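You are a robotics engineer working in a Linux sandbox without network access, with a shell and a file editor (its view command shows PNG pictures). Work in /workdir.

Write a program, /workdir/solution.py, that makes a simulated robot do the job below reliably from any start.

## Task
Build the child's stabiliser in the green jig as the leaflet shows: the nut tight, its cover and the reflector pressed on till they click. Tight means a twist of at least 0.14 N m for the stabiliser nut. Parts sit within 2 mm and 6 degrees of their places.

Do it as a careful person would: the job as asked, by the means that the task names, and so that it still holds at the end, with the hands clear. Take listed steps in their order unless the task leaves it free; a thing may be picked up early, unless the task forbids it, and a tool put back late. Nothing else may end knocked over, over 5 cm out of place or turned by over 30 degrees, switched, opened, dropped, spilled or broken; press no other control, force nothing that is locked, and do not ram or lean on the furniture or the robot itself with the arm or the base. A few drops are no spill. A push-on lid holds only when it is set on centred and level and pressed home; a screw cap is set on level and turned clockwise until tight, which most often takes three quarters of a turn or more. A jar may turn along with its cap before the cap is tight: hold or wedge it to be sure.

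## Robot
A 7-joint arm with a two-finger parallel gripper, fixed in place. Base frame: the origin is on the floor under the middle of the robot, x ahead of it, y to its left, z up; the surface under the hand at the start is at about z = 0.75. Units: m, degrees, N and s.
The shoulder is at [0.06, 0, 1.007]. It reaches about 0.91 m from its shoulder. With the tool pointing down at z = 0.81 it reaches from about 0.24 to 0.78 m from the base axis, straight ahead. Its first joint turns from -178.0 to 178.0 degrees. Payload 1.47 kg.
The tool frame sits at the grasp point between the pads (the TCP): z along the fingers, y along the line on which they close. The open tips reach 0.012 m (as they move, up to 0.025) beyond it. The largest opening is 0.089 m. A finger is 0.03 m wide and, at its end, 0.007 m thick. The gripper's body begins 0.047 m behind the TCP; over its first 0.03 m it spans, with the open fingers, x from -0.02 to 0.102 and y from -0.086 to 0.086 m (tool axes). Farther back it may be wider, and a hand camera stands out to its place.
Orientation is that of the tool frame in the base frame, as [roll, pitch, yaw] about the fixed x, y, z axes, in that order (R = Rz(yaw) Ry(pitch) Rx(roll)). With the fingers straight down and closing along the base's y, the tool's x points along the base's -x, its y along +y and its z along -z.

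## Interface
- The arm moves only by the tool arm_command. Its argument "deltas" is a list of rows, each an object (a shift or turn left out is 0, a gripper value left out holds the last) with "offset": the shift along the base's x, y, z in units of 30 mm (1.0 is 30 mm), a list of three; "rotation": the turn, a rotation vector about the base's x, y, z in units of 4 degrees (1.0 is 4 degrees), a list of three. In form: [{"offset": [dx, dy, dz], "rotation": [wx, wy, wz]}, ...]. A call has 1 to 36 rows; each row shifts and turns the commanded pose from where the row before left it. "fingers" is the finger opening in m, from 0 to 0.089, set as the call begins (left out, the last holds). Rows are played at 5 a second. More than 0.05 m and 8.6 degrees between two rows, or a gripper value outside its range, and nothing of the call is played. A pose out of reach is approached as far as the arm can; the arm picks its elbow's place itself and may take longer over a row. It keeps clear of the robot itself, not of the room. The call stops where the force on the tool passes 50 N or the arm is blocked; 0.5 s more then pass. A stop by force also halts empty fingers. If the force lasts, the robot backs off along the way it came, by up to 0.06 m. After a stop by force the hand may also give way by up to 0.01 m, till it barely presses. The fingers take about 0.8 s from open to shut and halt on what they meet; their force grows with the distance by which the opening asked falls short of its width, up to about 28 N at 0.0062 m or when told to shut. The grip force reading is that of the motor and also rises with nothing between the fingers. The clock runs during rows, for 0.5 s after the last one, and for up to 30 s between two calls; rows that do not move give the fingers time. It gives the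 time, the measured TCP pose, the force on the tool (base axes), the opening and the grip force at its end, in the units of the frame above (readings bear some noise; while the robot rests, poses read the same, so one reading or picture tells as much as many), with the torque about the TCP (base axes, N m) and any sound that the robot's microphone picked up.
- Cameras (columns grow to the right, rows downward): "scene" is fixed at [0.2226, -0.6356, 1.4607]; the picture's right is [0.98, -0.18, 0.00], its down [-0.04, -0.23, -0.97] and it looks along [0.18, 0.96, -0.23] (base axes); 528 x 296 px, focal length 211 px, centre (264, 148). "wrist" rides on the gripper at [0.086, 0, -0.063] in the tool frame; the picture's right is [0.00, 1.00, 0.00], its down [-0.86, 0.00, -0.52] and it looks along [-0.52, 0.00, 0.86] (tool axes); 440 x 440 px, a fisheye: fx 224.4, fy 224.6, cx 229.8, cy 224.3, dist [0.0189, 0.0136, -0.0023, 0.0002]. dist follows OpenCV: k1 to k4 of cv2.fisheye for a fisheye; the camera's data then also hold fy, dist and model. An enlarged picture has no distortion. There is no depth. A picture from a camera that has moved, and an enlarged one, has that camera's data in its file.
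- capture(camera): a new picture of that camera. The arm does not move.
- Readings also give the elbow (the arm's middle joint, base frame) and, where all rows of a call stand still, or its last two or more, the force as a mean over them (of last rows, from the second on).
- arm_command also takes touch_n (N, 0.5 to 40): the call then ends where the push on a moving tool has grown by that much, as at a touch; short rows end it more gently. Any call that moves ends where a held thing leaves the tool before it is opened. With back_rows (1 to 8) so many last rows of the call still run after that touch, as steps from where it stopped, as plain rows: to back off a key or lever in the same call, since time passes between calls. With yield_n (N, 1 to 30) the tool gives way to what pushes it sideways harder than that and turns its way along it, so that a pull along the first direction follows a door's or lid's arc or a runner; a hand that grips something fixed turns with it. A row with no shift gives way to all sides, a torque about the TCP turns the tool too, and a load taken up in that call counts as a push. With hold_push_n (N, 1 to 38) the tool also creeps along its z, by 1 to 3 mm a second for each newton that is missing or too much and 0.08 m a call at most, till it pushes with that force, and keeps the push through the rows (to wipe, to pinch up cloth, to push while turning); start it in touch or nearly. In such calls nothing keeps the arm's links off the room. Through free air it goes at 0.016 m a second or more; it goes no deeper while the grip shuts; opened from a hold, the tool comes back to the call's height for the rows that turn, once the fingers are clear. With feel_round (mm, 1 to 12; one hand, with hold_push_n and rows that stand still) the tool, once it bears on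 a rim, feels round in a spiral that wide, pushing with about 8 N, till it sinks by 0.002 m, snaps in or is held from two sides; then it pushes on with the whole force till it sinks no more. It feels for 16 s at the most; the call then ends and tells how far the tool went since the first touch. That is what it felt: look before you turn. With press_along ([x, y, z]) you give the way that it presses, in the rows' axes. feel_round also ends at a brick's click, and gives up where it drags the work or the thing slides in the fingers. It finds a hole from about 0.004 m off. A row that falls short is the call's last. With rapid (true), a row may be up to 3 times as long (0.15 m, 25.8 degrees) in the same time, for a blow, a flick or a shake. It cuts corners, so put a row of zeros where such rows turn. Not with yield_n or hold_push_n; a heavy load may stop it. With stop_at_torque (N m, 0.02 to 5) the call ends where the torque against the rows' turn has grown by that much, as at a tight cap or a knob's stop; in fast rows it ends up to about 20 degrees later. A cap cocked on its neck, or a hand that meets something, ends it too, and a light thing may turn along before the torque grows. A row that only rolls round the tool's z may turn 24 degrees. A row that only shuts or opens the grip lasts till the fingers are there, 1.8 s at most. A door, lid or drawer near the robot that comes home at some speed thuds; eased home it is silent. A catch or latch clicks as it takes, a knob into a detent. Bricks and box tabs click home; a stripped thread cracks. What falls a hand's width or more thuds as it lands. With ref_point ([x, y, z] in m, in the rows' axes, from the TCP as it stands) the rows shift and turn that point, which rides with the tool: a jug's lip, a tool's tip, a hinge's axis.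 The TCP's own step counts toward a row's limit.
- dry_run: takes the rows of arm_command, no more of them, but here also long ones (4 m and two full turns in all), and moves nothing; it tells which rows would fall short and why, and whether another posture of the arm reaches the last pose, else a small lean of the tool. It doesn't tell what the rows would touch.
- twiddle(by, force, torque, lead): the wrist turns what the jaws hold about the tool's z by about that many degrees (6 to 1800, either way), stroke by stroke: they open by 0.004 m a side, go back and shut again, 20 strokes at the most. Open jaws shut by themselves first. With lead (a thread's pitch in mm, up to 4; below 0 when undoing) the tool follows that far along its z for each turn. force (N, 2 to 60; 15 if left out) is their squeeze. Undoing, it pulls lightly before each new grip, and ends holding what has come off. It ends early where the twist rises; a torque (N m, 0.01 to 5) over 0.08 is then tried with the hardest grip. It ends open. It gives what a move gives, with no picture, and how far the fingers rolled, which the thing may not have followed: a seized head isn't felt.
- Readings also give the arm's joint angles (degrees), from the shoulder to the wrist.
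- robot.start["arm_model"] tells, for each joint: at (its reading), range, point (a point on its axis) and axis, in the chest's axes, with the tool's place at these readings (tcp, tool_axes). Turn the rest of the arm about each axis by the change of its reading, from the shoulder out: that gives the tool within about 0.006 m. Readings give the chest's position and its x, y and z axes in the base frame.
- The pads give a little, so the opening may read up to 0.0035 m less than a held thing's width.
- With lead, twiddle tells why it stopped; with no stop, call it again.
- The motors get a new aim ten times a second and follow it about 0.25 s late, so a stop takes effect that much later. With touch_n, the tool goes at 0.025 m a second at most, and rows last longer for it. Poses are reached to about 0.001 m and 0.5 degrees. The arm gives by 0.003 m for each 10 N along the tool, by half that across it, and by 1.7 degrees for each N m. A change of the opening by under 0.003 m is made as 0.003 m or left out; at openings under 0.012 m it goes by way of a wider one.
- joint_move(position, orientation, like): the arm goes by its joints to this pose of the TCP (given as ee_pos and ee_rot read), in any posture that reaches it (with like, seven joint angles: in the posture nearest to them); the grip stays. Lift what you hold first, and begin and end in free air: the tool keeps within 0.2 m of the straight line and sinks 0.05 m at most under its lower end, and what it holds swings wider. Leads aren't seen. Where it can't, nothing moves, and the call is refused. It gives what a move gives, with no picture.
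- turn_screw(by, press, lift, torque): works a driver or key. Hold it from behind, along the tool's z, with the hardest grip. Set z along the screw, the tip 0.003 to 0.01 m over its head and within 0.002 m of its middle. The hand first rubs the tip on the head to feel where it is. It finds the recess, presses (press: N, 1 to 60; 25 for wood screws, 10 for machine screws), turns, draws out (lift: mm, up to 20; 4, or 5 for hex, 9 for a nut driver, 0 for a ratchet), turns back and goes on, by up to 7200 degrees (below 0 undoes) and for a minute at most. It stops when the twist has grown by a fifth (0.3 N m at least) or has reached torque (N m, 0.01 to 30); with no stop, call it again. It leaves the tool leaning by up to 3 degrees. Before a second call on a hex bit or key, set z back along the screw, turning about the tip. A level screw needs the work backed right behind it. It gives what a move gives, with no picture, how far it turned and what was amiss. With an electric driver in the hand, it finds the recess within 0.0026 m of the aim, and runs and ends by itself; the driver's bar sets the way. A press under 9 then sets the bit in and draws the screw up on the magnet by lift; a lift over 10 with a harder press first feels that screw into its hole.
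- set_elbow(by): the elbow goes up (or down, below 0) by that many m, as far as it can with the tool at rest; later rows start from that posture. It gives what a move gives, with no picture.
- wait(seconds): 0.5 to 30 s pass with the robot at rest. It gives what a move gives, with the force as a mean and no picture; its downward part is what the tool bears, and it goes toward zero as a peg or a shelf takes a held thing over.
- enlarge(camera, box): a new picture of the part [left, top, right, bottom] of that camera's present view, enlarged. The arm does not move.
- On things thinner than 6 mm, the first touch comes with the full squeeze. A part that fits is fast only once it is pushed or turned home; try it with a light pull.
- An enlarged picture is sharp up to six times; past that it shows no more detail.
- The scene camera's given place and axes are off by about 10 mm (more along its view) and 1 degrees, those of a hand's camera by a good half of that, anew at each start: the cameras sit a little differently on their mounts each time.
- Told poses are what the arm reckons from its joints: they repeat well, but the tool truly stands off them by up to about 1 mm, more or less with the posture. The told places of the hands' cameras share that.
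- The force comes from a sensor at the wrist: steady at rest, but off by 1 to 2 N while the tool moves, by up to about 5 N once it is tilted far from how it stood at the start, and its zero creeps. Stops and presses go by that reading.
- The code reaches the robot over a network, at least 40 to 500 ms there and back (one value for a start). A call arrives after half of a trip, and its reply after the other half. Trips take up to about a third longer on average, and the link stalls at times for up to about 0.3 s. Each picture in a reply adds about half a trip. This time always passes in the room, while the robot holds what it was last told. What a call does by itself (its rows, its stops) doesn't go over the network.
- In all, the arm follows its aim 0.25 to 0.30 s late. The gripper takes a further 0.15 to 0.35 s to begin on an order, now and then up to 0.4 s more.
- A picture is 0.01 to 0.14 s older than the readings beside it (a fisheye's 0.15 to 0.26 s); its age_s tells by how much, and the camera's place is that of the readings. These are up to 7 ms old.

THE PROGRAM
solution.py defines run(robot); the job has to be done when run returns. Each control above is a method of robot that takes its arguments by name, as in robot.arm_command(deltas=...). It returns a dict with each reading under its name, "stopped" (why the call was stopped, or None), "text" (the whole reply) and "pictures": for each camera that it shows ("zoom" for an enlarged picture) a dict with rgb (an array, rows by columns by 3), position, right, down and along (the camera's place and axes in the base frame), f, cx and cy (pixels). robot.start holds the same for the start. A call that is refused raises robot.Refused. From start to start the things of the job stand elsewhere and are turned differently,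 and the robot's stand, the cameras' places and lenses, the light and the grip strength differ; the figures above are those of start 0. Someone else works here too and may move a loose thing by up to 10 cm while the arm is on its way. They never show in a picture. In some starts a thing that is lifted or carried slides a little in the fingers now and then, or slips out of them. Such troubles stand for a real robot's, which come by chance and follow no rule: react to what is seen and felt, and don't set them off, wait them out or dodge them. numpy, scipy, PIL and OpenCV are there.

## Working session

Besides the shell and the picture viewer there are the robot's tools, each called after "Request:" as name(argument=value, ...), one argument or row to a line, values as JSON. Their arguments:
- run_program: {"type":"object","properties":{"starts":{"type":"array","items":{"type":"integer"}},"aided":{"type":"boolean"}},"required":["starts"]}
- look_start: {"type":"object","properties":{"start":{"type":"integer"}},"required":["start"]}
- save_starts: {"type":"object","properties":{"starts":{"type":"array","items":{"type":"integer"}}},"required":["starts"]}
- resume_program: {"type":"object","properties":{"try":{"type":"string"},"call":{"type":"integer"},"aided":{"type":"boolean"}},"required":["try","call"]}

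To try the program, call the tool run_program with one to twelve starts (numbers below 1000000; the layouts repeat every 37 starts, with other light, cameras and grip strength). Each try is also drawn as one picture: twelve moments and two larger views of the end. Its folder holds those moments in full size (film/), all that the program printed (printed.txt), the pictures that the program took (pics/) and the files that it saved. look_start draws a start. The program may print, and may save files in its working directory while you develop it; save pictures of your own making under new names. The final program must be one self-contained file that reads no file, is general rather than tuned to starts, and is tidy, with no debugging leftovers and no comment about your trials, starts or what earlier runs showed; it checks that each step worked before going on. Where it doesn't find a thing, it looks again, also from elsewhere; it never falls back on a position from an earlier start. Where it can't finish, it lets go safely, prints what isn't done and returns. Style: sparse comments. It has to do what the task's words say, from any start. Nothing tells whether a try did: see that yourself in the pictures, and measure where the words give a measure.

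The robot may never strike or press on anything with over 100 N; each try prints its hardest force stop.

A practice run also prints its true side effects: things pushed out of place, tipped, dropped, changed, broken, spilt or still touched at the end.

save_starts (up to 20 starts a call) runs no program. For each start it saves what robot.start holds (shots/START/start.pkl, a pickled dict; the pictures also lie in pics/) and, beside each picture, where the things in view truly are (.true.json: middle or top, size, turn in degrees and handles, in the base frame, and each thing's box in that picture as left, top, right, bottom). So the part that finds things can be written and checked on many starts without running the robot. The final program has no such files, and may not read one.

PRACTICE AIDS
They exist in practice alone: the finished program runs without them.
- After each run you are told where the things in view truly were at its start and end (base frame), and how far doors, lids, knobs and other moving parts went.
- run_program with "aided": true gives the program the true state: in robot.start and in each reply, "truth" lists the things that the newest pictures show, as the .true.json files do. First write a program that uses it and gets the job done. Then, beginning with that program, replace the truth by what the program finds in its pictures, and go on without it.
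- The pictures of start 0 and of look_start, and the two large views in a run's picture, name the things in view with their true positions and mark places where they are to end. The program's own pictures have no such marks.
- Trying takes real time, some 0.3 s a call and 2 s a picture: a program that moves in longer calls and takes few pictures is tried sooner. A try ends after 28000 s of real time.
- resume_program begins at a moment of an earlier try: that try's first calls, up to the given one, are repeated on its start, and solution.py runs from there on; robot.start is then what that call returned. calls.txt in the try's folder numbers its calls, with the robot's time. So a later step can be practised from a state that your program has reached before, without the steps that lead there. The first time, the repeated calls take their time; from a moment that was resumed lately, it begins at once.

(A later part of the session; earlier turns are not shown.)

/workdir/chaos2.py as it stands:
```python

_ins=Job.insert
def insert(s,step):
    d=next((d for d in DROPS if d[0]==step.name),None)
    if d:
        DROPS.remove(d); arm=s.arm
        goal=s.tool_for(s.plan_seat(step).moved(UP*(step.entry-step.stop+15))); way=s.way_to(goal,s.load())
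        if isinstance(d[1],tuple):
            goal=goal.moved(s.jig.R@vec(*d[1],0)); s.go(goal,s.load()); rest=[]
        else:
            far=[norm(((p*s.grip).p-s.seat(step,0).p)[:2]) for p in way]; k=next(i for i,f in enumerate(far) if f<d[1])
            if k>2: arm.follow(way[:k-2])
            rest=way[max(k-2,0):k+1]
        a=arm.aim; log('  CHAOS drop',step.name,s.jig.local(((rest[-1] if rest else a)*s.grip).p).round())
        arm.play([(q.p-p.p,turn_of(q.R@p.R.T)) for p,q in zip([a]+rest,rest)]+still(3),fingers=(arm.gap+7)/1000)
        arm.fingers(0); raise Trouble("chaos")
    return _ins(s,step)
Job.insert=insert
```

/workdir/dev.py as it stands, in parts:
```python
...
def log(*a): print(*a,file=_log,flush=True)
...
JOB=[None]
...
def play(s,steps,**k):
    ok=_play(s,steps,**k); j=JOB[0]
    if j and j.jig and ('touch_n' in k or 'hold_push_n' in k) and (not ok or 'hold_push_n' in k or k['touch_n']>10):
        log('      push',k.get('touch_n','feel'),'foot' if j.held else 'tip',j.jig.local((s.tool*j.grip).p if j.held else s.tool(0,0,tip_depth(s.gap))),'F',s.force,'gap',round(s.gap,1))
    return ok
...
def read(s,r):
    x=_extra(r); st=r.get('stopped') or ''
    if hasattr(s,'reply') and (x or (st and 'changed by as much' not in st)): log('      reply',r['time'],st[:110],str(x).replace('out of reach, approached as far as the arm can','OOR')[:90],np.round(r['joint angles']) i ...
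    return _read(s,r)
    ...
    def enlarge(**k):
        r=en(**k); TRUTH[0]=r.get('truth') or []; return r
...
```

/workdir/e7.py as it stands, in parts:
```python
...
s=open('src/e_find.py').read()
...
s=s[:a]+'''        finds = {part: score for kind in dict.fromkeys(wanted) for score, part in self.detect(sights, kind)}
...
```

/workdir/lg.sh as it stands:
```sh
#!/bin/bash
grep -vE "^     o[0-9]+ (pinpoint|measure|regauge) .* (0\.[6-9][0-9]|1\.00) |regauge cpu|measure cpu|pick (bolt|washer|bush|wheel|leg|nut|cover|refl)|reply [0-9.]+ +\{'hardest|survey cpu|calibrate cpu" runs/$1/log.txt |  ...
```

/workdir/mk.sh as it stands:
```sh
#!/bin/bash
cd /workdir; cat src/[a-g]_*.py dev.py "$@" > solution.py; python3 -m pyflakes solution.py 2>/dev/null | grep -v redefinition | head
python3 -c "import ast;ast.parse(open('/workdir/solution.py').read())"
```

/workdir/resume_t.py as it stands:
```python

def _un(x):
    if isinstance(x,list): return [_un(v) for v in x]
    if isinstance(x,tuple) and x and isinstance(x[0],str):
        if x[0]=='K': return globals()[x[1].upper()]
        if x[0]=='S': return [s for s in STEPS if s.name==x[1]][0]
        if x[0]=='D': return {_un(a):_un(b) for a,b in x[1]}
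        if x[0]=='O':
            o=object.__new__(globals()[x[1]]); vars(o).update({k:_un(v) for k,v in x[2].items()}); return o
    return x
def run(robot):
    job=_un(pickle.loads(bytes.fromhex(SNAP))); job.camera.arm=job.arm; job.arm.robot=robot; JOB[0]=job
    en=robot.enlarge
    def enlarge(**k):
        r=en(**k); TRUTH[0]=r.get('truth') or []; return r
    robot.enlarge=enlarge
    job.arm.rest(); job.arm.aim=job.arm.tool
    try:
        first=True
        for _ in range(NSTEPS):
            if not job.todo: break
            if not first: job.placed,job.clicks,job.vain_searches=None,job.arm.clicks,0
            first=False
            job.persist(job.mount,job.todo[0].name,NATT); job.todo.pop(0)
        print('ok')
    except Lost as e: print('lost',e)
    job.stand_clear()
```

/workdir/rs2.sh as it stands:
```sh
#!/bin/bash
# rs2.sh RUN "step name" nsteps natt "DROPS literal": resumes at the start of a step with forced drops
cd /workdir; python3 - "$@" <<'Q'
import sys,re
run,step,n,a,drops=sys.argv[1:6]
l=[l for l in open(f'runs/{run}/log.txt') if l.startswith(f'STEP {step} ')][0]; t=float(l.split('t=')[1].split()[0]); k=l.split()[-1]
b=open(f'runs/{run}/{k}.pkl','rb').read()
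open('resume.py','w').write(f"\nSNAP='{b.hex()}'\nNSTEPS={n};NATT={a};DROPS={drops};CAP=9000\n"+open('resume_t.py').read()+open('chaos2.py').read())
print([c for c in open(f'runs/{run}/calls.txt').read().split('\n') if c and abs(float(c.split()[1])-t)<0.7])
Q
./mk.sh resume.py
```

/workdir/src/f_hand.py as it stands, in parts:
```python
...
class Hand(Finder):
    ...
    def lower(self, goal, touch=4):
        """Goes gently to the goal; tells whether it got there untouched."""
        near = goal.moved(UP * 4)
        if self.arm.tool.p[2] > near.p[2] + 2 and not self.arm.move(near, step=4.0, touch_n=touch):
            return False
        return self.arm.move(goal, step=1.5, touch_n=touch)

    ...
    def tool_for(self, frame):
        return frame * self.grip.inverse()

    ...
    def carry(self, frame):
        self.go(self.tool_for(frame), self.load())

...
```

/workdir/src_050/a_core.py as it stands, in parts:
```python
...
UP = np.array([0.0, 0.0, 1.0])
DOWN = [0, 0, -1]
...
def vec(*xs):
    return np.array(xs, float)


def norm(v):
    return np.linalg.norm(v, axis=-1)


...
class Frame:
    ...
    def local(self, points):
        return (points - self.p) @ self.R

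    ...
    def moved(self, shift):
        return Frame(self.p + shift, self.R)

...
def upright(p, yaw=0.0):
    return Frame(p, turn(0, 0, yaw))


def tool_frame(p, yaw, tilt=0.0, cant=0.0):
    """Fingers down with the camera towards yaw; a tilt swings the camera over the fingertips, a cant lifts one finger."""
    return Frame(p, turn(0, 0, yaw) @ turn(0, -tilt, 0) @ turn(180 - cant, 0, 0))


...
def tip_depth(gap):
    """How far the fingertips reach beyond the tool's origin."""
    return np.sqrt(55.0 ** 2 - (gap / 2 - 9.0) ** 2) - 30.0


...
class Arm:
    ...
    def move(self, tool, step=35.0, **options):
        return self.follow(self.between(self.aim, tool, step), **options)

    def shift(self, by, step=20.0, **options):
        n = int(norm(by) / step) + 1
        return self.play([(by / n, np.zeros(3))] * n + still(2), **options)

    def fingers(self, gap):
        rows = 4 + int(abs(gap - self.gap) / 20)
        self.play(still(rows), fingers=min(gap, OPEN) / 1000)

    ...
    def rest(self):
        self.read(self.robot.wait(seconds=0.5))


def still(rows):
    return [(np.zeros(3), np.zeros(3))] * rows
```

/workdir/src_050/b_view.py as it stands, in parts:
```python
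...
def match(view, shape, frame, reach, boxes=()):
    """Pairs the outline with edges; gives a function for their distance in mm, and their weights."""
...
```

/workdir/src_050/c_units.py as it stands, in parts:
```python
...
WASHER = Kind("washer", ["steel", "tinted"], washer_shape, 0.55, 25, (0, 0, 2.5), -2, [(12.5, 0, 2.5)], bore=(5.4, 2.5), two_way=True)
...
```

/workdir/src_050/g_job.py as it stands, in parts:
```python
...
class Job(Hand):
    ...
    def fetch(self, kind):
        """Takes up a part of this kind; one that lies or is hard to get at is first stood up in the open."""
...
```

```bash
cd /workdir; for s in 35 70; do ./lg.sh 052_start$s 150 | sed -n '/STEP wheel/,/STEP second/p'; done;  ./rs2.sh 052_start63 leg 1 9 "[('leg',150),('leg',60),('leg',25),('leg',230)]"
```

```text
STEP wheel t=263.7 s4
 plan_pick cpu 0.4 cover angles [-170. -10. 0.] gap 40 room 7.9 pad [-0. -0. 20.4]
 o027 best_of wheel 0.91 [-275.2 64.4 -0.2] lean 0 moved [0. -0.1 0.2]
 o028 best_of wheel 0.91 [-275.2 64.4 -0.2] lean 0 moved [0.1 -0.2 0.3]
 plan_pick cpu 0.1 wheel angles [100. 30. 0.] gap 44 room 8.0 pad [-9. -0. 20.1]
 o030 support wheel 0.92 [-275.7 64.2 -0.7] lean 0 moved [0.1 -0.2 0.]
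[283s] insert wheel
 reply 287.4 stopped in row 7: the held thing left the tool; the commanded pose is now the measured one {} 
 TROUBLE in insert the move ended early s5
[291s] seek wheel
 o032 find_pose wheel 0.91 [-276.6 23.7 -0.9] lean 0 moved [1.4 -0.5 0.5]
 o033 LOCATE wheel guess [-276.6 26.6 0.] 0.91 [-276.8 23.6 15.6] lean 0
 plan_pick cpu 0.6 cover angles [-170. -10. 0.] gap 40 room 7.9 pad [-0. -0. 20.4]
 o034 best_of wheel 0.93 [-276.5 24. -1.2] lean 0 moved [0. -0. 0.3]
 plan_pick cpu 0.1 wheel angles [100. 20. 0.] gap 44 room 8.0 pad [-9. 0. 19.4]
 o036 support wheel 0.90 [-277. 23.7 -0.3] lean 0 moved [0. -0.1 0.1]
[354s] insert wheel
 push 4 foot [-0.5 0. 20.8] F [0. 0.5 0.9] gap 28.3
 o040 find_on_axis wheel 0.84 [-0.1 0.3 20.8] lean 0 moved [-0.1 -0.1 -0.5]
STEP second washer t=385.4 s6
STEP wheel t=263.5 s4
 plan_pick cpu 0.3 nut angles [90. 0. 0.] gap 31 room 8.0 pad [9. -0. 21.1]
 o027 best_of wheel 0.96 [-263.7 123.2 -1.1] lean 0 moved [-0.4 -0.1 1.]
 o028 best_of wheel 0.96 [-263.7 123.2 -1.1] lean 0 moved [-0.2 0.1 1.1]
 plan_pick cpu 0.1 wheel angles [90. 10. 0.] gap 44 room 8.0 pad [-5. -0. 19.3]
 o030 support wheel 0.87 [-263.6 123.2 -1.] lean 0 moved [-0.1 0.1 0.]
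 reply 283.3 stopped in row 6: the held thing left the tool; the commanded pose is now the measured one {} 
 TROUBLE in pick the wheel is not in the fingers s5
[287s] seek wheel
 o032 find_pose wheel 0.94 [-264. 122.6 -0.6] lean 0 moved [-0.1 -0.2 0.1]
 o033 LOCATE wheel guess [-262.2 123.8 0.] 0.94 [-263.9 122.6 15.9] lean 0
 plan_pick cpu 0.4 nut angles [90. 0. 0.] gap 31 room 8.0 pad [9. -0. 21.1]
 o034 best_of wheel 0.93 [-263.8 122.5 -0.9] lean 0 moved [0. -0. 0.3]
 plan_pick cpu 0.2 wheel angles [70. 10. 0.] gap 44 room 8.0 pad [-5. -0. 19.3]
 o036 support wheel 0.90 [-263.7 122.7 -1.3] lean 0 moved [0.1 0.1 0.]
[352s] insert wheel
 push 4 foot [-0.6 0.4 20.2] F [0.4 0.4 0.5] gap 29.6
 o040 find_on_axis wheel 0.73 [-0.8 0.5 20.4] lean 0 moved [0.1 0.5 -0.3]
STEP second washer t=385.3 s6
['161 379.8 s wait']
```

Request:
resume_program(
  try="052_start63",
  call=161,
  aided=true,
)

```text
start 63: the program ran to its end; ended at 823 s after 141 calls; force stops 0; side effects: none; picture: runs/053_start63/film.png
truly, at the start (base frame, m): stabiliser axle bolt middle [0.416, 0.289, 0.782], turned -111.0 degrees; stabiliser washer middle [0.581, 0.177, 0.771], turned -55.0 degrees; brass wheel bush middle [0.503, 0.367, 0.767], turned -71.0 degrees; pink stabiliser wheel middle [0.236, 0.626, 0.766], turned 40.0 degrees; stabiliser washer middle [0.607, 0.14, 0.771], turned -55.0 degrees; white stabiliser leg middle [0.643, 0.205, 0.79], turned -45.0 degrees; stabiliser washer middle [0.633, 0.103, 0.771], turned -55.0 degrees; stabiliser nut middle [0.427, 0.654, 0.754], turned -3.0 degrees; black nut cover middle [0.264, 0.521, 0.759], turned 51.0 degrees; round orange reflector middle [0.468, 0.217, 0.757], turned 2.0 degrees; stabiliser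 leaflet middle [0.592, 0.464, 0.883], turned -45.0 degrees
truly, at the end (base frame, m): stabiliser axle bolt middle [0.424, 0.382, 0.794], turned -45.0 degrees; pink stabiliser wheel middle [0.424, 0.382, 0.788], turned 45.0 degrees; white stabiliser leg middle [0.478, 0.328, 0.828], turned -45.0 degrees; stabiliser washer middle [0.633, 0.1, 0.771], turned -55.0 degrees; black nut cover middle [0.264, 0.521, 0.759], turned 51.0 degrees; round orange reflector middle [0.468, 0.217, 0.757], turned 2.0 degrees; washer peg board middle [0.607, 0.137, 0.762], turned -55.0 degrees; stabiliser leaflet middle [0.592, 0.464, 0.883], turned -45.0 degrees; leg rest middle [0.639, 0.209, 0.778], turned -45.0 degrees; reflector rest middle [0.743, 0.219, 0.756], turned -45.0 degrees
leg: chaos
leg: chaos
leg: chaos
leg: chaos
ok
```

```bash
cd /workdir; ./lg.sh 053_start63 150
```

```text
STEP leg t=382.4 s1
 o001 best_of leg 0.64 [204.1 30.1 20.6] lean 0 moved [0.7 0.6 -0.4]
 o002 best_of leg 0.41 [194. 29.3 20.3] lean 0 moved [-0.8 1.8 -0.5]
 plan_pick cpu 0.1 leg angles [135. 0. 0.] gap 40 room 4.6 pad [0. -0. 15.9]
 o004 support leg 0.57 [203.5 29.6 19.7] lean 2 moved [-0.1 0.1 -0.1]
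 CHAOS drop leg [148. 22. 117.]
[423s] seek leg
 o006 find_pose leg 0.56 [184.8 29.6 20.8] lean 1 moved [0.6 -0.2 -0.1]
 o007 LOCATE leg guess [256.9 28.3 0.] 0.62 [261.3 26.5 40.3] true-est [-0.5 0.7 0.3] tilt 0 est 0
 o008 best_of leg 0.76 [185.5 29.6 21.] lean 0 moved [0.5 -0.1 -0.4]
 plan_pick cpu 0.3 leg angles [133. 0. 0.] gap 40 room 1.8 pad [12. -0. 15.9]
 plan_pick cpu 0.6 leg angles [133. 0. 0.] gap 33 room 0.5 ROUGH pad [12. -0. 10.9]
 o010 support leg 0.61 [184.9 29.7 20.] lean 1 moved [0. 0. -0.1]
 CHAOS drop leg [55. 9. 124.]
[506s] seek leg
 o012 find_pose leg 0.52 [124.1 45.8 26.5] lean 18 moved [0.4 0.1 -1.4]
 o013 LOCATE leg guess [184.6 20.8 0.] 0.54 [197.2 16.8 21.5] true-est [-0.3 1.2 0.1] tilt 17 est 17
 o014 best_of leg 0.66 [124.6 45.4 25.7] lean 17 moved [-0. -0.2 -0.6]
 plan_pick cpu 0.4 leg angles [114. 20. -6.] gap 33 room 1.7 pad [-5. 0. 21.7]
 plan_pick cpu 0.7 leg angles [114. 20. -6.] gap 33 room 1.7 ROUGH pad [-5. 0. 21.7]
 o016 support leg 0.65 [123.6 46.3 28.4] lean 18 moved [0.1 0. 0.]
 o017 regauge leg 0.57 [124.2 46.5 28.7] lean 18 moved [-0. 0.3 0.]
 CHAOS drop leg [22. 9. 109.]
 o019 find_on_axis leg 0.22 [0.3 -0.4 61.4] lean 0 moved [0. 0.1 -0.2]
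 o020 check_assembly leg 0.27 [1.5 3.4 80.6] lean 14 moved [1.6 -1.1 -0.4]
[610s] seek leg
 o021 find_pose leg 0.57 [31.5 -18.3 35.1] lean 16 moved [0.1 -0.6 0.6]
 o022 LOCATE leg guess [95.6 -18.9 8.] 0.57 [98.6 -6.1 74.2] true-est [-0.4 -0.4 -0.6] tilt 15 est 16
 o023 best_of leg 0.86 [31.7 -18.9 35.8] lean 16 moved [-0.5 -0.2 -0.9]
 plan_pick cpu 0.1 leg angles [144. -10. 0.] gap 40 room 8.0 pad [0. 0. 17.2]
 o025 support leg 0.61 [31.2 -19. 36.1] lean 15 moved [0.3 0.1 -0.1]
 CHAOS drop leg [31. -18. 70.]
 o027 find_on_axis leg 0.23 [-0.1 -0.5 55.] lean 1 moved [-0.5 -0.1 1.4]
 o028 check_assembly leg 0.22 [0.6 -1.8 55.8] lean 4 moved [-2.4 -2.2 4.]
[706s] seek leg
 POSTURE False [-21. -27. 71. 131. -0. 43. 62.] [-37. 51. 94.]
 POSTURE True [-89. -56. 114. 67. 20. 92. 103.] [-24. 93. 129.]
 o029 find_pose leg 0.65 [33.4 -12.3 36.9] lean 14 moved [-0. 0.1 -0.2]
 o030 LOCATE leg guess [93.3 -3.1 8.] 0.65 [102. -3.9 74.2] true-est [-1.4 0.5 -0.6] tilt 15 est 14
 o031 best_of leg 0.77 [32.9 -13.2 37.2] lean 14 moved [-0.5 0.2 -0.4]
 plan_pick cpu 0.1 leg angles [141. -10. 0.] gap 40 room 8.0 pad [-0. -0. 16.8]
 o032 pinpoint leg 0.59 [32.9 -12.8 37.] lean 14 moved [-0.4 0.1 0.2]
 o033 support leg 0.65 [32.8 -12.7 37.1] lean 14 moved [0.1 0.1 -0.]
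[792s] insert leg
 push 4 foot [-0.4 0.7 58.] F [-0.3 -0.5 0.7] gap 25.9
 o037 find_on_axis leg 0.83 [-0.1 -0. 59.8] lean 1 moved [0.9 -0. -2.3]
END 0 bolt[-1.2, -0.3, 44.6] washer[-1.2, -0.3, 20.6] bush[-1.2, -0.3, 38.6] wheel[-1.2, -0.3, 38.6] washer[-1.2, -0.3, 56.6] leg[75.2, -0.3, 78.6] wa
```

```bash
cd /workdir && ./rs2.sh 052_start63 "second washer" 1 12 "[('second washer',32),('second washer',(-10,-28)),('second washer',(-25,20))]"
```

```text
['139 332.9 s wait']
```

Request:
resume_program(
  try="052_start63",
  call=139,
  aided=true,
)

```text
start 63: the program ran to its end; ended at 1549 s after 434 calls; force stops 2, the hardest at 50 N; side effects: none; picture: runs/054_start63/film.png
truly, at the start (base frame, m): stabiliser axle bolt middle [0.416, 0.289, 0.782], turned -111.0 degrees; stabiliser washer middle [0.581, 0.177, 0.771], turned -55.0 degrees; brass wheel bush middle [0.503, 0.367, 0.767], turned -71.0 degrees; pink stabiliser wheel middle [0.236, 0.626, 0.766], turned 40.0 degrees; stabiliser washer middle [0.607, 0.14, 0.771], turned -55.0 degrees; white stabiliser leg middle [0.643, 0.205, 0.79], turned -45.0 degrees; stabiliser washer middle [0.633, 0.103, 0.771], turned -55.0 degrees; stabiliser nut middle [0.427, 0.654, 0.754], turned -3.0 degrees; black nut cover middle [0.264, 0.521, 0.759], turned 51.0 degrees; round orange reflector middle [0.468, 0.217, 0.757], turned 2.0 degrees; stabiliser leaflet middle [0.592, 0.464, 0.883], turned -45.0 degrees
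truly, at the end (base frame, m): 
second washer: chaos
second washer: the washer is not in the fingers
second washer: the washer is not in the fingers
second washer: the washer is not in the fingers
second washer: the move ended early
second washer: the washer is not in the fingers
second washer: the fingers cannot close on the washer where it lay
second washer: the fingers cannot close on the washer where it lay
second washer: the washer is not in the fingers
second washer: the washer is not in the fingers
second washer: the washer is not in the fingers
second washer: the fingers cannot close on the washer where it lay
lost second washer: too many attempts
```

```bash
cd /workdir; ./lg.sh 054_start63 170 | grep -v "support washer\|find_pose washer\|TROUBLE in pick the washer is not\|best_of"
```

```text
STEP second washer t=335.5 s1
 plan_pick cpu 0.2 washer angles [90. 0. 0.] gap 39 room 7.7 pad [0. -0. 20.4]
 CHAOS drop second washer [19. -3. 97.]
 o006 find_on_axis washer 0.22 [0.1 0. 58.7] lean 0 moved [0.6 0.1 -1.1]
 o007 check_assembly washer 0.30 [3.4 -1. 59.2] lean 26 moved [-0. -0.3 -0.3]
[384s] seek washer
 o009 LOCATE washer guess [84.7 -14.8 8.] 0.66 [84.5 -15.1 8.9] true-est [-1.1 0.1 0.7] tilt 180 est 1
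 plan_pick cpu 0.2 washer angles [150. 0. 0.] gap 39 room 7.9 pad [5. -0. 22.9]
 push 4 tip [88.9 -13.7 9.2] F [-0.3 -0.5 1.1] gap 38.9
[461s] seek washer
 o014 LOCATE washer guess [85.7 -19.5 8.] 0.68 [85.3 -19.5 8.9] true-est [-0.6 0.7 0.8] tilt 180 est 2
 plan_pick cpu 0.4 washer angles [-60. 0. 0.] gap 39 room 4.8 pad [0. -0. 22.9]
 push 4 tip [85.4 -18.6 9.] F [-0.6 -0.2 0.9] gap 39.2
 reply 529.1 stopped in row 4: the held thing left the tool; the commanded pose is now the measured one {} 
[535s] seek washer
 o020 LOCATE washer guess [84.3 -26.8 8.] 0.76 [83.8 -26.9 9.] true-est [-0.3 0.9 0.6] tilt 180 est 1
 plan_pick cpu 0.6 washer angles [130. 0. 0.] gap 57 room 8.0 pad [-0. 9. 22.9]
 push 4 tip [84. -34.5 8.6] F [-0.4 -0.5 0.6] gap 57.0
[586s] seek washer
 o025 LOCATE washer guess [83. -42.3 0.] 0.69 [83.1 -44.1 0.6] true-est [-0.6 0.5 1.] tilt 180 est 3
 plan_pick cpu 1.0 washer angles [50. 0. 0.] gap 39 room 2.4 pad [12. 0. 22.9]
 plan_pick cpu 2.7 washer angles [50. 0. 0.] gap 32 room 4.1 ROUGH pad [14. 0. 22.9]
 push 4 tip [85.5 -58.1 0.7] F [-0.2 -0.5 0.8] gap 31.8
[632s] put_down
 plan_rest cpu 0.2 [-117. -35. 0.] lean 0 tool [140. -3. -0.]
 reply 634.9 stopped in row 1: the held thing left the tool; the commanded pose is now the measured one {} 
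 TROUBLE in put_down the move ended early s5
[639s] seek washer
 POSTURE False [-22. 32. 60. 124. -40. 46. 14.] [0. 37. -14.]
 POSTURE True [-65. 57. 98. 114. -29. 71. -68.] [31. 72. -118.]
 o030 LOCATE washer guess [86.3 -43.2 0.] 0.67 [86.2 -42.8 1.] true-est [-0.7 0.8 0.6] tilt 180 est 2
 plan_pick cpu 1.3 washer angles [43. 0. 0.] gap 39 room 1.9 pad [9. -0. 22.9]
 plan_pick cpu 3.5 washer angles [48. 0. 0.] gap 32 room 2.3 ROUGH pad [12. -0. 22.9]
 push 4 tip [85.6 -52.3 1.] F [-0.5 -0.2 0.4] gap 39.2
 reply 709.0 stopped in row 1: the force on the tool passed its limit at 50 N (the readings are from after the stop); the c {} 
[715s] seek washer
 POSTURE False [102. -29. -88. 154. -4. 16. -67.] [64. 31. -127.]
 o034 LOCATE washer guess [81.8 -42.6 0.] 0.29 [82.6 -42. 0.8] true-est [-0.7 0.8 0.8] tilt 180 est 0
 o035 LOCATE washer guess [21.9 -21.4 34.7] 0.00
 POSTURE False [89. -16. -57. 152. 31. 23. -85.] [57. 33. -113.]
 o036 LOCATE washer guess [-17.2 -23.4 34.7] 0.00
 POSTURE True [151. -33. -117. 83. -30. 82. 33.] [-0. 76. 15.]
 o037 LOCATE washer guess [-455.7 -69.3 0.] 0.00
 o038 LOCATE washer guess [-409. 187.1 0.] 0.00
 POSTURE False [36. 42. 46. 106. -3. 28. -62.] [48. 36. -100.]
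 o039 LOCATE washer guess [-478.9 -43.6 0.] 0.00
 o040 LOCATE washer guess [-497.2 75.1 0.] 0.00
 o041 LOCATE washer guess [-486.7 152.5 0.] 0.00
 o042 LOCATE washer guess [-479.7 172.7 0.] 0.00
 POSTURE False [48. 59. 43. 74. -15. 40. -52.] [37. 44. -82.]
 o043 LOCATE washer guess [-521. 100.5 0.] 0.00
 o044 LOCATE washer guess [-464.6 -6.6 0.] 0.00
 o045 LOCATE washer guess [-484.7 -19.4 0.] 0.00
 o046 LOCATE washer guess [-567.1 -69.7 0.] 0.00
 o047 LOCATE washer guess [-605.5 -2.4 0.] 0.00
 o048 LOCATE washer guess [-392.8 218.2 0.] 0.00
 POSTURE False [34. 67. 60. 77. -38. 44. -42.] [39. 43. -85.]
 o049 LOCATE washer guess [-484.6 92.9 0.] 0.00
 o050 LOCATE washer guess [-428.5 241.9 0.] 0.00
 POSTURE False [50. 71. 45. 53. -42. 41. -6.] [18. 36. -33.]
 o051 LOCATE washer guess [-447.5 231.2 0.] 0.00
 POSTURE False [45. 67. 46. 63. -44. 36. -3.] [21. 31. -37.]
 o052 LOCATE washer guess [-498.7 204. 0.] 0.00
 POSTURE False [50. 71. 47. 54. -42. 41. -9.] [20. 36. -37.]
 o053 LOCATE washer guess [-555.9 92.3 0.] 0.00
 POSTURE False [57. 71. 47. 55. -43. 41. -8.] [20. 35. -36.]
 o054 LOCATE washer guess [-591. 135.5 0.] 0.00
 POSTURE True [-57. 25. 118. 128. -24. 51. -0.] [7. 48. -25.]
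 plan_pick cpu 1.9 washer angles [50. 0. 0.] gap 39 room 2.5 pad [12. 0. 22.9]
 plan_pick cpu 5.7 washer angles [-130. 0. 0.] gap 32 room 2.5 ROUGH pad [-12. -0. 22.9]
[1166s] drag washer
 plan_drag cpu 0.2 (array([-45., 0., 0.]), array([-3.9, -44.8, 0.]))
 push 4 tip [84.5 -24.6 8.9] F [-0.2 0. 0.3] gap 0.0
 reply 1193.2 stopped in row 24: the force on the tool passed its limit at 50 N (the readings are from after the stop); the {} 
 push feel tip [81.7 -54.3 3.5] F [-0.3 -0.2 1.] gap 0.0
 TROUBLE in pick the fingers cannot close on the washer where it lay s7
[1196s] seek washer
 o060 LOCATE washer guess [76.2 -43.1 0.] 0.72 [76.2 -42.6 0.9] true-est [-0.8 0.6 0.7] tilt 180 est 2
 plan_pick cpu 1.3 washer angles [-120. 0. 0.] gap 39 room 2.1 pad [-12. -0. 22.9]
 plan_pick cpu 2.8 washer angles [65. 0. 0.] gap 29 room 2.3 ROUGH pad [12. -0. 22.9]
[1240s] drag washer
 plan_drag cpu 0.2 (array([105., 0., 0.]), array([-3.9, -44.8, 0.]))
 push 4 tip [78. -25.3 8.9] F [-0.4 0. 0.5] gap 0.0
 push feel tip [73.9 -66.3 3.3] F [1.5 1.2 5.8] gap 0.0
 TROUBLE in pick the fingers cannot close on the washer where it lay s8
[1268s] seek washer
 o063 LOCATE washer guess [74.1 -51.9 0.] 0.68 [75.8 -51.6 1.] lean 1
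 plan_pick cpu 0.6 washer angles [70. 0. 0.] gap 32 room 6.3 pad [12. 0. 22.9]
 push 4 tip [81.2 -62.6 1.1] F [-0.6 0. 0.8] gap 31.8
[1335s] seek washer
 o068 LOCATE washer guess [80.4 -46.9 0.] 0.64 [81.6 -48.6 1.] true-est [-1.3 0.7 0.6] tilt 180 est 2
 plan_pick cpu 1.4 washer angles [-112. 0. 0.] gap 57 room 5.2 pad [-12. -9. 22.9]
 push 4 tip [78.5 -62.8 1.1] F [-0.2 -0.2 0.5] gap 57.3
[1404s] seek washer
 o073 LOCATE washer guess [78.7 -49.6 0.] 0.69 [77.6 -50.5 1.1] true-est [-1.1 0.1 0.5] tilt 180 est 6
 plan_pick cpu 1.1 washer angles [22. 0. 0.] gap 32 room 1.9 pad [5. -0. 22.9]
 plan_pick cpu 2.9 washer angles [22. 0. 0.] gap 32 room 1.9 ROUGH pad [5. -0. 22.9]
 push 4 tip [76.3 -54.5 1.2] F [-0.2 -0.2 0.4] gap 31.8
 reply 1456.5 stopped in row 3: the held thing left the tool; the commanded pose is now the measured one {} 
[1463s] seek washer
 o078 LOCATE washer guess [78.7 -51.1 0.] 0.69 [78.8 -50.1 1.4] true-est [-1.3 0.7 0.2] tilt 180 est 2
 plan_pick cpu 1.1 washer angles [-170. 0. 0.] gap 32 room 2.2 pad [-12. -0. 22.9]
 plan_pick cpu 3.0 washer angles [-170. 0. 0.] gap 32 room 2.2 ROUGH pad [-12. -0. 22.9]
[1506s] drag washer
 plan_drag cpu 3.6 (array([75., 60., -20.]), array([14.4, -20.5, 0.]))
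 push 4 tip [60.8 -35. 14.2] F [0.1 0.1 0.3] gap 0.0
 push feel tip [74. -52.9 14.1] F [0.4 2.4 5.8] gap 0.0
 TROUBLE in pick the fingers cannot close on the washer where it lay s12
END 0
```

View /workdir/runs/054_start63/film.png

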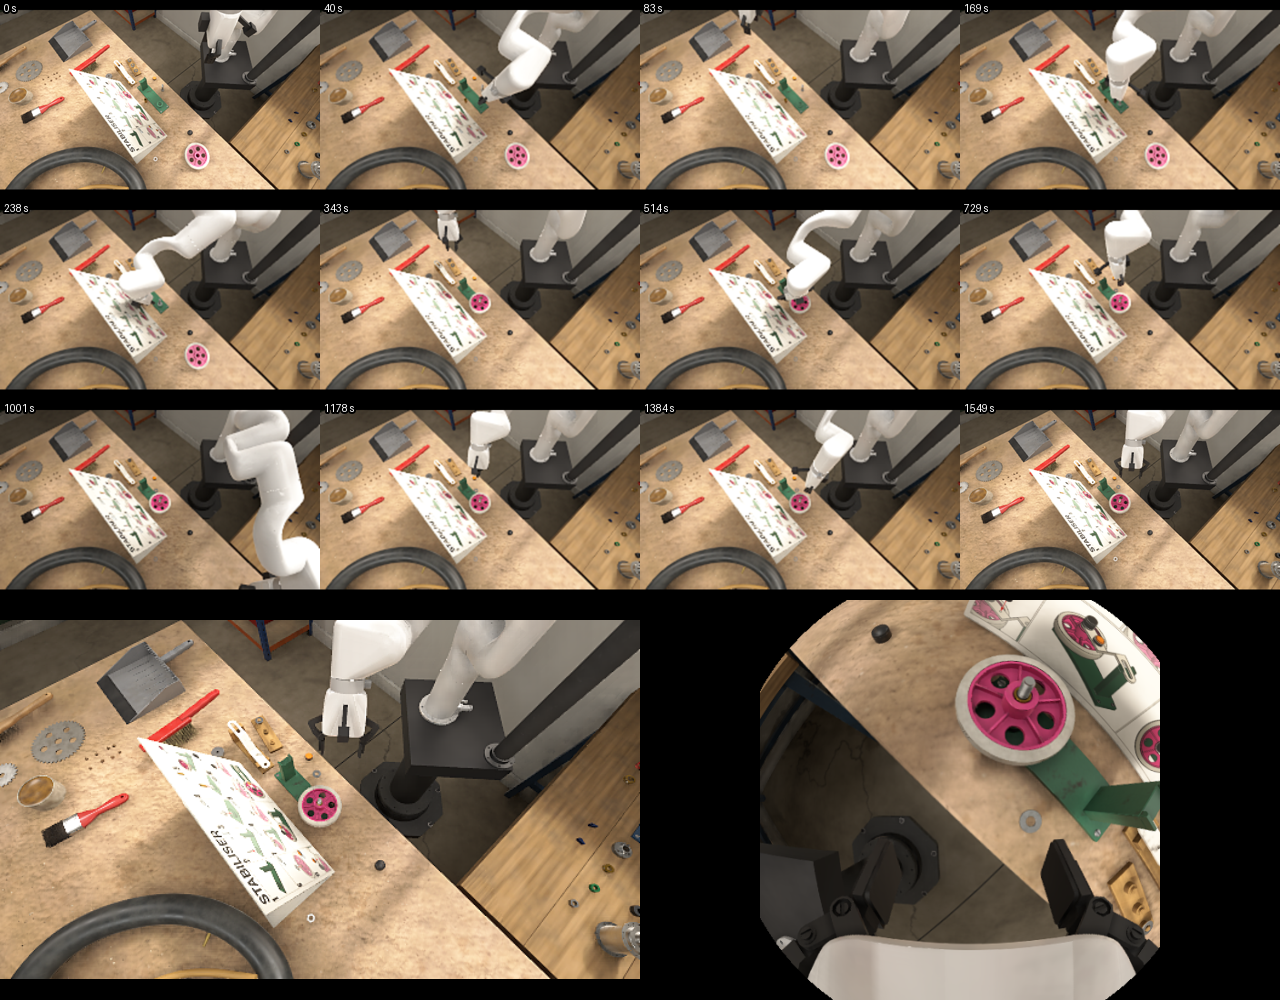

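```bash
cd /workdir && python3 - <<'P'
import glob,re
for f in sorted(glob.glob('runs/0[2-5]*/log.txt')):
    L=open(f).read().split('\n')
    for i,l in enumerate(L):
        if 'push 4 tip' in l:
            prev=[x for x in L[:i] if re.match(r'\[\d+s\]',x)][-1]
            if 'pick washer' not in prev: continue
            plan=[x for x in L[:i] if 'plan_pick' in x][-1]
            nxt=[x for x in L[i+1:i+9] if 'TROUBLE' in x or 'regauge cpu' in x or re.match(r'\[\d+s\]',x)]
            print(f.split('/')[1],re.sub(r'\s+',' ',plan.split('washer')[-1]+' |'+l.split('tip')[1].split('F')[0]+' | '+' / '.join(n[-45:] for n in nxt[:2]))[:200])
P
sed -n '/pick washer/,$p' runs/054_start63/log.txt | sed -n '/CHAOS/,$p' | head -32 | sed 's/  */ /g' | cut -c1-150; sed -n 20,50p runs/054_start63/calls.txt | tr '\n' ';'
```

```text
036_start0  angles [117. -20.] gap 39 room 7.3 pad [-0. -0. 20.9] | [-93. 5.4 41.9] | he fingers met something beside the washer s2 / [648s] seek washer
036_start0  angles [-73. 20.] gap 39 room 8.0 pad [-0. -0. 20.5] | [-91.8 5.7 41. ] | he fingers met something beside the washer s3 / [684s] seek washer
036_start0  angles [114. -20.] gap 39 room 7.5 pad [-0. 0. 20.4] | [-91.9 5.9 41.8] | he fingers met something beside the washer s4 / [719s] seek washer
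036_start0  angles [-55. 30.] gap 39 room 8.0 pad [-12. 0. 20.8] | [-81.5 5. 49.5] | he fingers met something beside the washer s5
054_start63  angles [150. 0. 0.] gap 39 room 7.9 pad [ 5. -0. 22.9] | [ 88.9 -13.7 9.2] | E in pick the washer is not in the fingers s2 / [461s] seek washer
054_start63  angles [-60. 0. 0.] gap 39 room 4.8 pad [ 0. -0. 22.9] | [ 85.4 -18.6 9. ] | -est [-0.8 0.8 0.1] tilt 180 est 0 gap 23.3 / E in pick the washer is not in the fingers s3
054_start63  angles [130. 0. 0.] gap 57 room 8.0 pad [-0. 9. 22.9] | [ 84. -34.5 8.6] | E in pick the washer is not in the fingers s4 / [586s] seek washer
054_start63  angles [50. 0. 0.] gap 32 room 4.1 ROUGH pad [14. 0. 22.9] | [ 85.5 -58.1 0.7] | [632s] put_down / TROUBLE in put_down the move ended early s5
054_start63  angles [48. 0. 0.] gap 32 room 2.3 ROUGH pad [12. -0. 22.9] | [ 85.6 -52.3 1. ] | E in pick the washer is not in the fingers s6 / [715s] seek washer
054_start63  angles [70. 0. 0.] gap 32 room 6.3 pad [12. 0. 22.9] | [ 81.2 -62.6 1.1] | E in pick the washer is not in the fingers s9 / [1335s] seek washer
054_start63  angles [-112. 0. 0.] gap 57 room 5.2 pad [-12. -9. 22.9] | [ 78.5 -62.8 1.1] | in pick the washer is not in the fingers s10 / [1404s] seek washer
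054_start63  angles [22. 0. 0.] gap 32 room 1.9 ROUGH pad [ 5. -0. 22.9] | [ 76.3 -54.5 1.2] | in pick the washer is not in the fingers s11 / [1463s] seek washer
 CHAOS drop second washer [19. -3. 97.]
 o006 find_on_axis washer 0.22 [ 0.1 0. 58.7] lean 0 moved [ 0.6 0.1 -1.1]
 o007 check_assembly washer 0.30 [ 3.4 -1. 59.2] lean 26 moved [-0. -0.3 -0.3]
[384s] seek washer
 o008 find_pose washer 0.66 [ 84.5 -15.1 7.7] lean 1 moved [-0.2 0. -0. ]
 o009 LOCATE washer guess [ 84.7 -14.8 8. ] 0.66 [ 84.5 -15.1 8.9] true-est [-1.1 0.1 0.7] tilt 180 est 1
[405s] pick washer
 o010 best_of washer 0.76 [ 84.1 -15.4 7.7] lean 1 moved [-0.3 -0.2 -0.1]
 measure cpu 0.4 true-est [-0.6 0. 0.7] tilt 180 est 1
 plan_pick cpu 0.2 washer angles [150. 0. 0.] gap 39 room 7.9 pad [ 5. -0. 22.9]
 o011 pinpoint washer 0.76 [ 84. -15.1 8.4] lean 1 moved [ 0.5 0.1 -0.8]
 o012 support washer 0.85 [ 84. -15.1 8.4] lean 1 moved [ 0. 0. -0.]
 push 4 tip [ 88.9 -13.7 9.2] F [-0.3 -0.5 1.1] gap 38.9
 TROUBLE in pick the washer is not in the fingers s2
[461s] seek washer
 o013 find_pose washer 0.68 [ 85.3 -19.5 7.6] lean 2 moved [-0.1 -0.1 0. ]
 o014 LOCATE washer guess [ 85.7 -19.5 8. ] 0.68 [ 85.3 -19.5 8.9] true-est [-0.6 0.7 0.8] tilt 180 est 2
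[480s] pick washer
 o015 best_of washer 0.74 [ 85.1 -20. 7.5] lean 2 moved [-0.1 -0.1 0.1]
 measure cpu 0.5 true-est [-0.1 0.9 0.9] tilt 180 est 2
 plan_pick cpu 0.4 washer angles [-60. 0. 0.] gap 39 room 4.8 pad [ 0. -0. 22.9]
 o016 pinpoint washer 0.84 [ 85.1 -20.1 7.9] lean 2 moved [ 0. 0.1 -0.4]
 o017 support washer 0.82 [ 85.1 -20.1 7.9] lean 2 moved [ 0. 0. -0.]
 push 4 tip [ 85.4 -18.6 9. ] F [-0.6 -0.2 0.9] gap 39.2
 o018 regauge washer 0.96 [ 85.5 -19.4 8.2] lean 0 moved [ 0. -0. -0.1]
 regauge cpu 0.1 true-est [-0.8 0.8 0.1] tilt 180 est 0 gap 23.3
 reply 529.1 stopped in row 4: the held thing left the tool; the commanded pose is now the measured one {} 
 TROUBLE in pick the washer is not in the fingers s3
[535s] seek washer
 o019 find_pose washer 0.76 [ 83.8 -26.9 7.7] lean 1 moved [ 0.1 -0. -0.2]
 o020 LOCATE washer guess [ 84.3 -26.8 8. ] 0.76 [ 83.8 -26.9 9. ] true-est [-0.3 0.9 0.6] tilt 180 est 1
[554s] pick washer
20 36.1 s enlarge;21 39.5 s arm_command;22 39.8 s enlarge;23 43.0 s arm_command;24 43.4 s enlarge;25 48.9 s arm_command;26 54.1 s arm_command;27 54.4 s enlarge;28 58.2 s arm_command;29 58.5 s enlarge;30 62.1 s arm_command;31 62.4 s enlarge;32 65.4 s arm_command;33 65.7 s enlarge;34 68.7 s arm_command;35 69.0 s enlarge;36 69.5 s capture;37 72.6 s arm_command;38 73.0 s enlarge;39 76.0 s arm_command;40 76.3 s enlarge;41 79.7 s arm_command;42 80.0 s enlarge;43 83.2 s arm_command;44 83.5 s enlarge;45 120.5 s arm_command;46 120.8 s enlarge;47 122.5 s wait;48 126.4 s arm_command;49 126.7 s enlarge;50 130.6 s arm_command;
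```

```bash
cd /workdir && for r in 023_start5 024_start5 034_start16 034_start0 032_start11 038_start0 037_start0 035_start0; do echo == $r; grep -A9 -E "pick washer" runs/$r/log.txt | grep -E "plan_pick|pinpoint|push|TROUBLE|regauge washer|insert|put_down" | sed 's/  */ /g' | cut -c1-110 | awk '/plan_pick/{p=$0; getline n; if (n ~ /pinpoint/ && n !~ / (19|20|21)\.[0-9]?\] lean/) {print p; print n; c=3} else c=0; next} c>0{print; c--}' | head -24; done
```

```text
== 023_start5
== 024_start5
== 034_start16
 plan_pick cpu 0.2 washer angles [90. 0.] gap 39 room 7.7 pad [ 0. 0. 20.4]
 o016 pinpoint washer 0.88 [276.6 -51.7 20. ] lean 0 moved [-0.1 -0.1 -0.3]
 o017 pinpoint washer 0.87 [276.6 -51.8 20. ] lean 0 moved [-0. -0. -0.]
 o018 regauge washer 0.89 [277.4 -50.7 20.1] lean 0 moved [ 0. 0.1 -0. ]
[195s] insert first washer
== 034_start0
== 032_start11
 plan_pick cpu 0.2 washer angles [-40. 0.] gap 39 room 8.0 pad [ 0. 0. 22.9]
 o035 pinpoint washer 0.76 [213.8 15.6 0.3] lean 0 moved [-0.1 0. -0.3]
 o036 pinpoint washer 0.90 [213.7 15.5 0.2] lean 0 moved [-0.1 0. 0. ]
 TROUBLE in pick the washer is not in the fingers s5
 plan_pick cpu 0.2 washer angles [115. 0.] gap 39 room 8.0 pad [-9. -0. 22.9]
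 o039 pinpoint washer 0.39 [213.6 23.2 -0.5] lean 0 moved [-0.2 0. 0.5]
 o040 pinpoint washer 0.00 [213.6 23.2 -0.5] lean 0 moved [0. 0. 0.]
 o041 pinpoint washer 0.33 [214.2 23.6 8.2] lean 19 moved [-0.5 0.6 3.3]
 o042 pinpoint washer 0.08 [214.2 23.6 8.2] lean 19 moved [-0. 0. -0.]
 plan_pick cpu 0.3 washer angles [180. 0.] gap 39 room 8.0 pad [12. 0. 22.9]
 o045 pinpoint washer 0.81 [199.1 -2.5 -0.8] lean 0 moved [-0.1 0.2 0.6]
 o046 pinpoint washer 0.87 [199. -2.4 -0.8] lean 0 moved [-0. 0.1 0. ]
 push 5 tip [207.6 6. 0.2] F [-0.2 -0.7 0.8] gap 39.6
 o047 regauge washer 0.88 [198.4 -3.4 0.2] lean 0 moved [-0.1 0.2 0. ]
== 038_start0
== 037_start0
== 035_start0
```

```bash
cd /workdir && cat > ex1.py <<'P'

def run(robot):
    job=_un(pickle.loads(bytes.fromhex(SNAP))); job.camera.arm=job.arm; job.arm.robot=robot; JOB[0]=job; s=job; arm=s.arm
    arm.rest(); arm.aim=arm.tool
    def where():
        r=robot.enlarge(camera='wrist',box=[60,60,400,400])
        t=[x for x in r['truth'] if x['name']=='stabiliser washer']
        x=min(t,key=lambda x:norm(vec(*x['centre'])*1e3-arm.tool.p)); return vec(*x['centre'])*1e3,x['tilt'],r['pictures']['zoom']['rgb']
    s.fetch(WASHER); spot=s.jig(-150,-20,0); F=upright(spot,(arm.tool*s.grip).yaw)
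    s.carry(F.moved(UP*15)); s.lower(s.tool_for(F.moved(-UP*5)),3); arm.fingers(45); arm.shift(UP*30); s.held=None
    yaw=arm.tool.yaw; p,_,_=where()
    for k,(name,gap,dz,push,tilt,across,close) in enumerate(VARIANTS):
        arm.fingers(gap)
        R=tool_frame(p,yaw+40*(k%2),tilt).R; low=vec(15*np.sign(tilt),0,tip_depth(gap))
        tool=Frame(p-R@vec(across,0,tip_depth(25)),R); tool=tool.moved(UP*(s.level-tool(low*(-1,1,1))[2]))
        arm.move(tool.moved(UP*20)); s.lower(tool.moved(-UP*5),4); z0=arm.tool(low*(-1,1,1))[2]-s.level; f0=arm.force[2]
        if dz: arm.shift(UP*dz)
        if push: arm.play(still(8),hold_push_n=push,press_along=DOWN)
        z1=arm.tool(low*(-1,1,1))[2]-s.level; f1=arm.force[2]
        arm.fingers(close); g1=arm.gap; z2=arm.tool(low*(-1,1,1))[2]-s.level; f2=arm.force[2]
        ok=arm.shift(UP*20,step=5); ok=ok and arm.shift(s.jig.R[:,0]*40) and arm.shift(-s.jig.R[:,0]*40)
        q,t,img=where(); loc=arm.tool.local(q)-(0,0,tip_depth(25)); held=q[2]>s.level+8
        print(name,gap,dz,push,tilt,across,close,f'| z {z0:.1f} {z1:.1f} {z2:.1f} F {f0:.1f} {f1:.1f} {f2:.1f} gap {g1:.1f} {arm.gap:.1f}','HELD' if held else 'lost',loc.round(1) if held else (q-p).round(1),t)
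        if held:
            cv2.imwrite(f'h{k}.jpg',img[...,::-1])
            arm.shift((spot-q)*(1,1,0)); arm.shift(-UP*30,step=2,touch_n=3); arm.fingers(45); arm.shift(UP*30); q,t,_=where()
        p=q
VARIANTS=[('old',39,1.0,0,0,0,0),('nolift',39,0,0,0,0,0),('nolift',32,0,0,0,0,0),('press',32,-1,0,0,0,0),('press',39,-1,0,0,0,0),('hold',32,0,4,0,0,0),('hold',39,0,4,0,9,0),
 ('soft',32,-0.5,0,0,0,23.5),('tilt',32,-0.5,0,10,-10,0),('tilt',32,-0.5,0,20,-12,0),('nolift',32,0,0,0,9,0),('press',32,-1,0,0,12,0),('old',39,1.0,0,0,0,0),('wide',57,0,0,0,0,0)]
P
./rs2.sh 052_start63 "second washer" 1 12 "[]"; ./mk.sh resume.py ex1.py
```

```text
['139 332.9 s wait']
```

Request:
resume_program(
  try="052_start63",
  call=139,
  aided=true,
)

```text
start 63: the program ran to its end; ended at 599 s after 138 calls; force stops 0; side effects: none; picture: runs/055_start63/film.png
truly, at the start (base frame, m): stabiliser axle bolt middle [0.416, 0.289, 0.782], turned -111.0 degrees; stabiliser washer middle [0.581, 0.177, 0.771], turned -55.0 degrees; brass wheel bush middle [0.503, 0.367, 0.767], turned -71.0 degrees; pink stabiliser wheel middle [0.236, 0.626, 0.766], turned 40.0 degrees; stabiliser washer middle [0.607, 0.14, 0.771], turned -55.0 degrees; white stabiliser leg middle [0.643, 0.205, 0.79], turned -45.0 degrees; stabiliser washer middle [0.633, 0.103, 0.771], turned -55.0 degrees; stabiliser nut middle [0.427, 0.654, 0.754], turned -3.0 degrees; black nut cover middle [0.264, 0.521, 0.759], turned 51.0 degrees; round orange reflector middle [0.468, 0.217, 0.757], turned 2.0 degrees; stabiliser leaflet middle [0.592, 0.464, 0.883], turned -45.0 degrees
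truly, at the end (base frame, m): pink stabiliser wheel middle [0.424, 0.381, 0.788], turned 45.0 degrees; stabiliser washer middle [0.305, 0.474, 0.751], turned -50.0 degrees; white stabiliser leg middle [0.643, 0.205, 0.79], turned -45.0 degrees; stabiliser nut middle [0.427, 0.654, 0.754], turned -3.0 degrees; black nut cover middle [0.264, 0.521, 0.759], turned 51.0 degrees; round orange reflector middle [0.468, 0.217, 0.757], turned 2.0 degrees; stabiliser leaflet middle [0.592, 0.464, 0.883], turned -45.0 degrees; leg rest middle [0.639, 0.209, 0.778], turned -45.0 degrees
old 39 1.0 0 0 0 0 | z 1.1 2.2 3.7 F 0.8 0.2 1.2 gap 0.0 0.0 lost [-7.  1.  0.] 0
nolift 39 0 0 0 0 0 | z 0.9 0.9 3.4 F 0.5 0.5 4.8 gap 0.0 0.0 lost [-5. -4.  0.] 0
nolift 32 0 0 0 0 0 | z 1.4 1.4 3.4 F 0.7 0.7 1.3 gap 0.0 0.0 lost [-1.  0.  0.] 0
press 32 -1 0 0 0 0 | z 0.9 0.9 3.0 F 0.5 2.4 1.0 gap 0.0 0.0 lost [-5. -3.  0.] 0
press 39 -1 0 0 0 0 | z 1.1 1.0 2.0 F 0.7 2.3 5.1 gap 23.7 12.9 lost [6. 1. 0.] 0
hold 32 0 4 0 0 0 | z 1.0 1.0 3.0 F 0.5 4.1 0.8 gap 0.0 0.0 lost [-2. -2.  0.] 0
hold 39 0 4 0 9 0 | z 0.9 0.8 1.9 F 0.7 4.5 5.2 gap 23.7 0.0 lost [16.  0.  0.] 0
soft 32 -0.5 0 0 0 23.5 | z 1.4 1.3 1.6 F 0.5 2.2 2.6 gap 24.1 24.1 lost [-1. -1.  0.] 0
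tilt 32 -0.5 0 10 -10 0 | z 1.2 1.2 1.6 F 0.1 0.0 2.6 gap 23.7 23.7 HELD [-10.4  -0.8   0.2] 0
tilt 32 -0.5 0 20 -12 0 | z 0.8 0.8 1.0 F 1.0 0.4 2.5 gap 23.7 23.7 HELD [-12.1   0.2   0.3] 0
nolift 32 0 0 0 9 0 | z 1.1 1.1 2.1 F 0.5 0.5 2.1 gap 23.3 0.0 lost [-5. -1.  0.] 0
press 32 -1 0 0 12 0 | z 0.9 0.9 2.9 F 0.6 2.6 0.1 gap 0.0 0.0 lost [-2.  0.  0.] 0
old 39 1.0 0 0 0 0 | z 0.9 1.8 3.4 F 0.6 0.0 0.2 gap 0.0 0.0 lost [-6.  1.  0.] 0
wide 57 0 0 0 0 0 | z 1.2 1.2 4.6 F 0.9 0.9 7.8 gap 23.7 23.7 HELD [ 0.1 -0.5 -0.7] 0
```

```bash
cd /workdir && python3 - <<'P'
s=open('ex1.py').read(); s=s[:s.index('VARIANTS=[')]
s+="""VARIANTS=[('up',32,0,p,0,a,0) for p,a in ((8,0),(8,9),(12,0),(12,9),(18,0),(18,-9),(25,0))]+[('tilt',32,dz,p,t,a,0) for dz,p,t,a in
((0,0,10,-10),(0,0,10,-12),(0,0,10,-6),(0,0,20,-12),(0,0,20,-14),(0,0,30,-12),(0,0,-10,10),(0,0,-20,12),(0,0,5,-10),(0,0,45,-13),
 (0,10,10,-10),(0,10,10,-12),(0,10,10,-6),(0,10,20,-12),(0,10,30,-12),(0,10,-10,10),(0,10,-20,12),(0,10,5,-8),(0,10,45,-13))]
"""
open('ex1.py','w').write(s)
P
./mk.sh resume.py ex1.py
```

```text
(no output)
```

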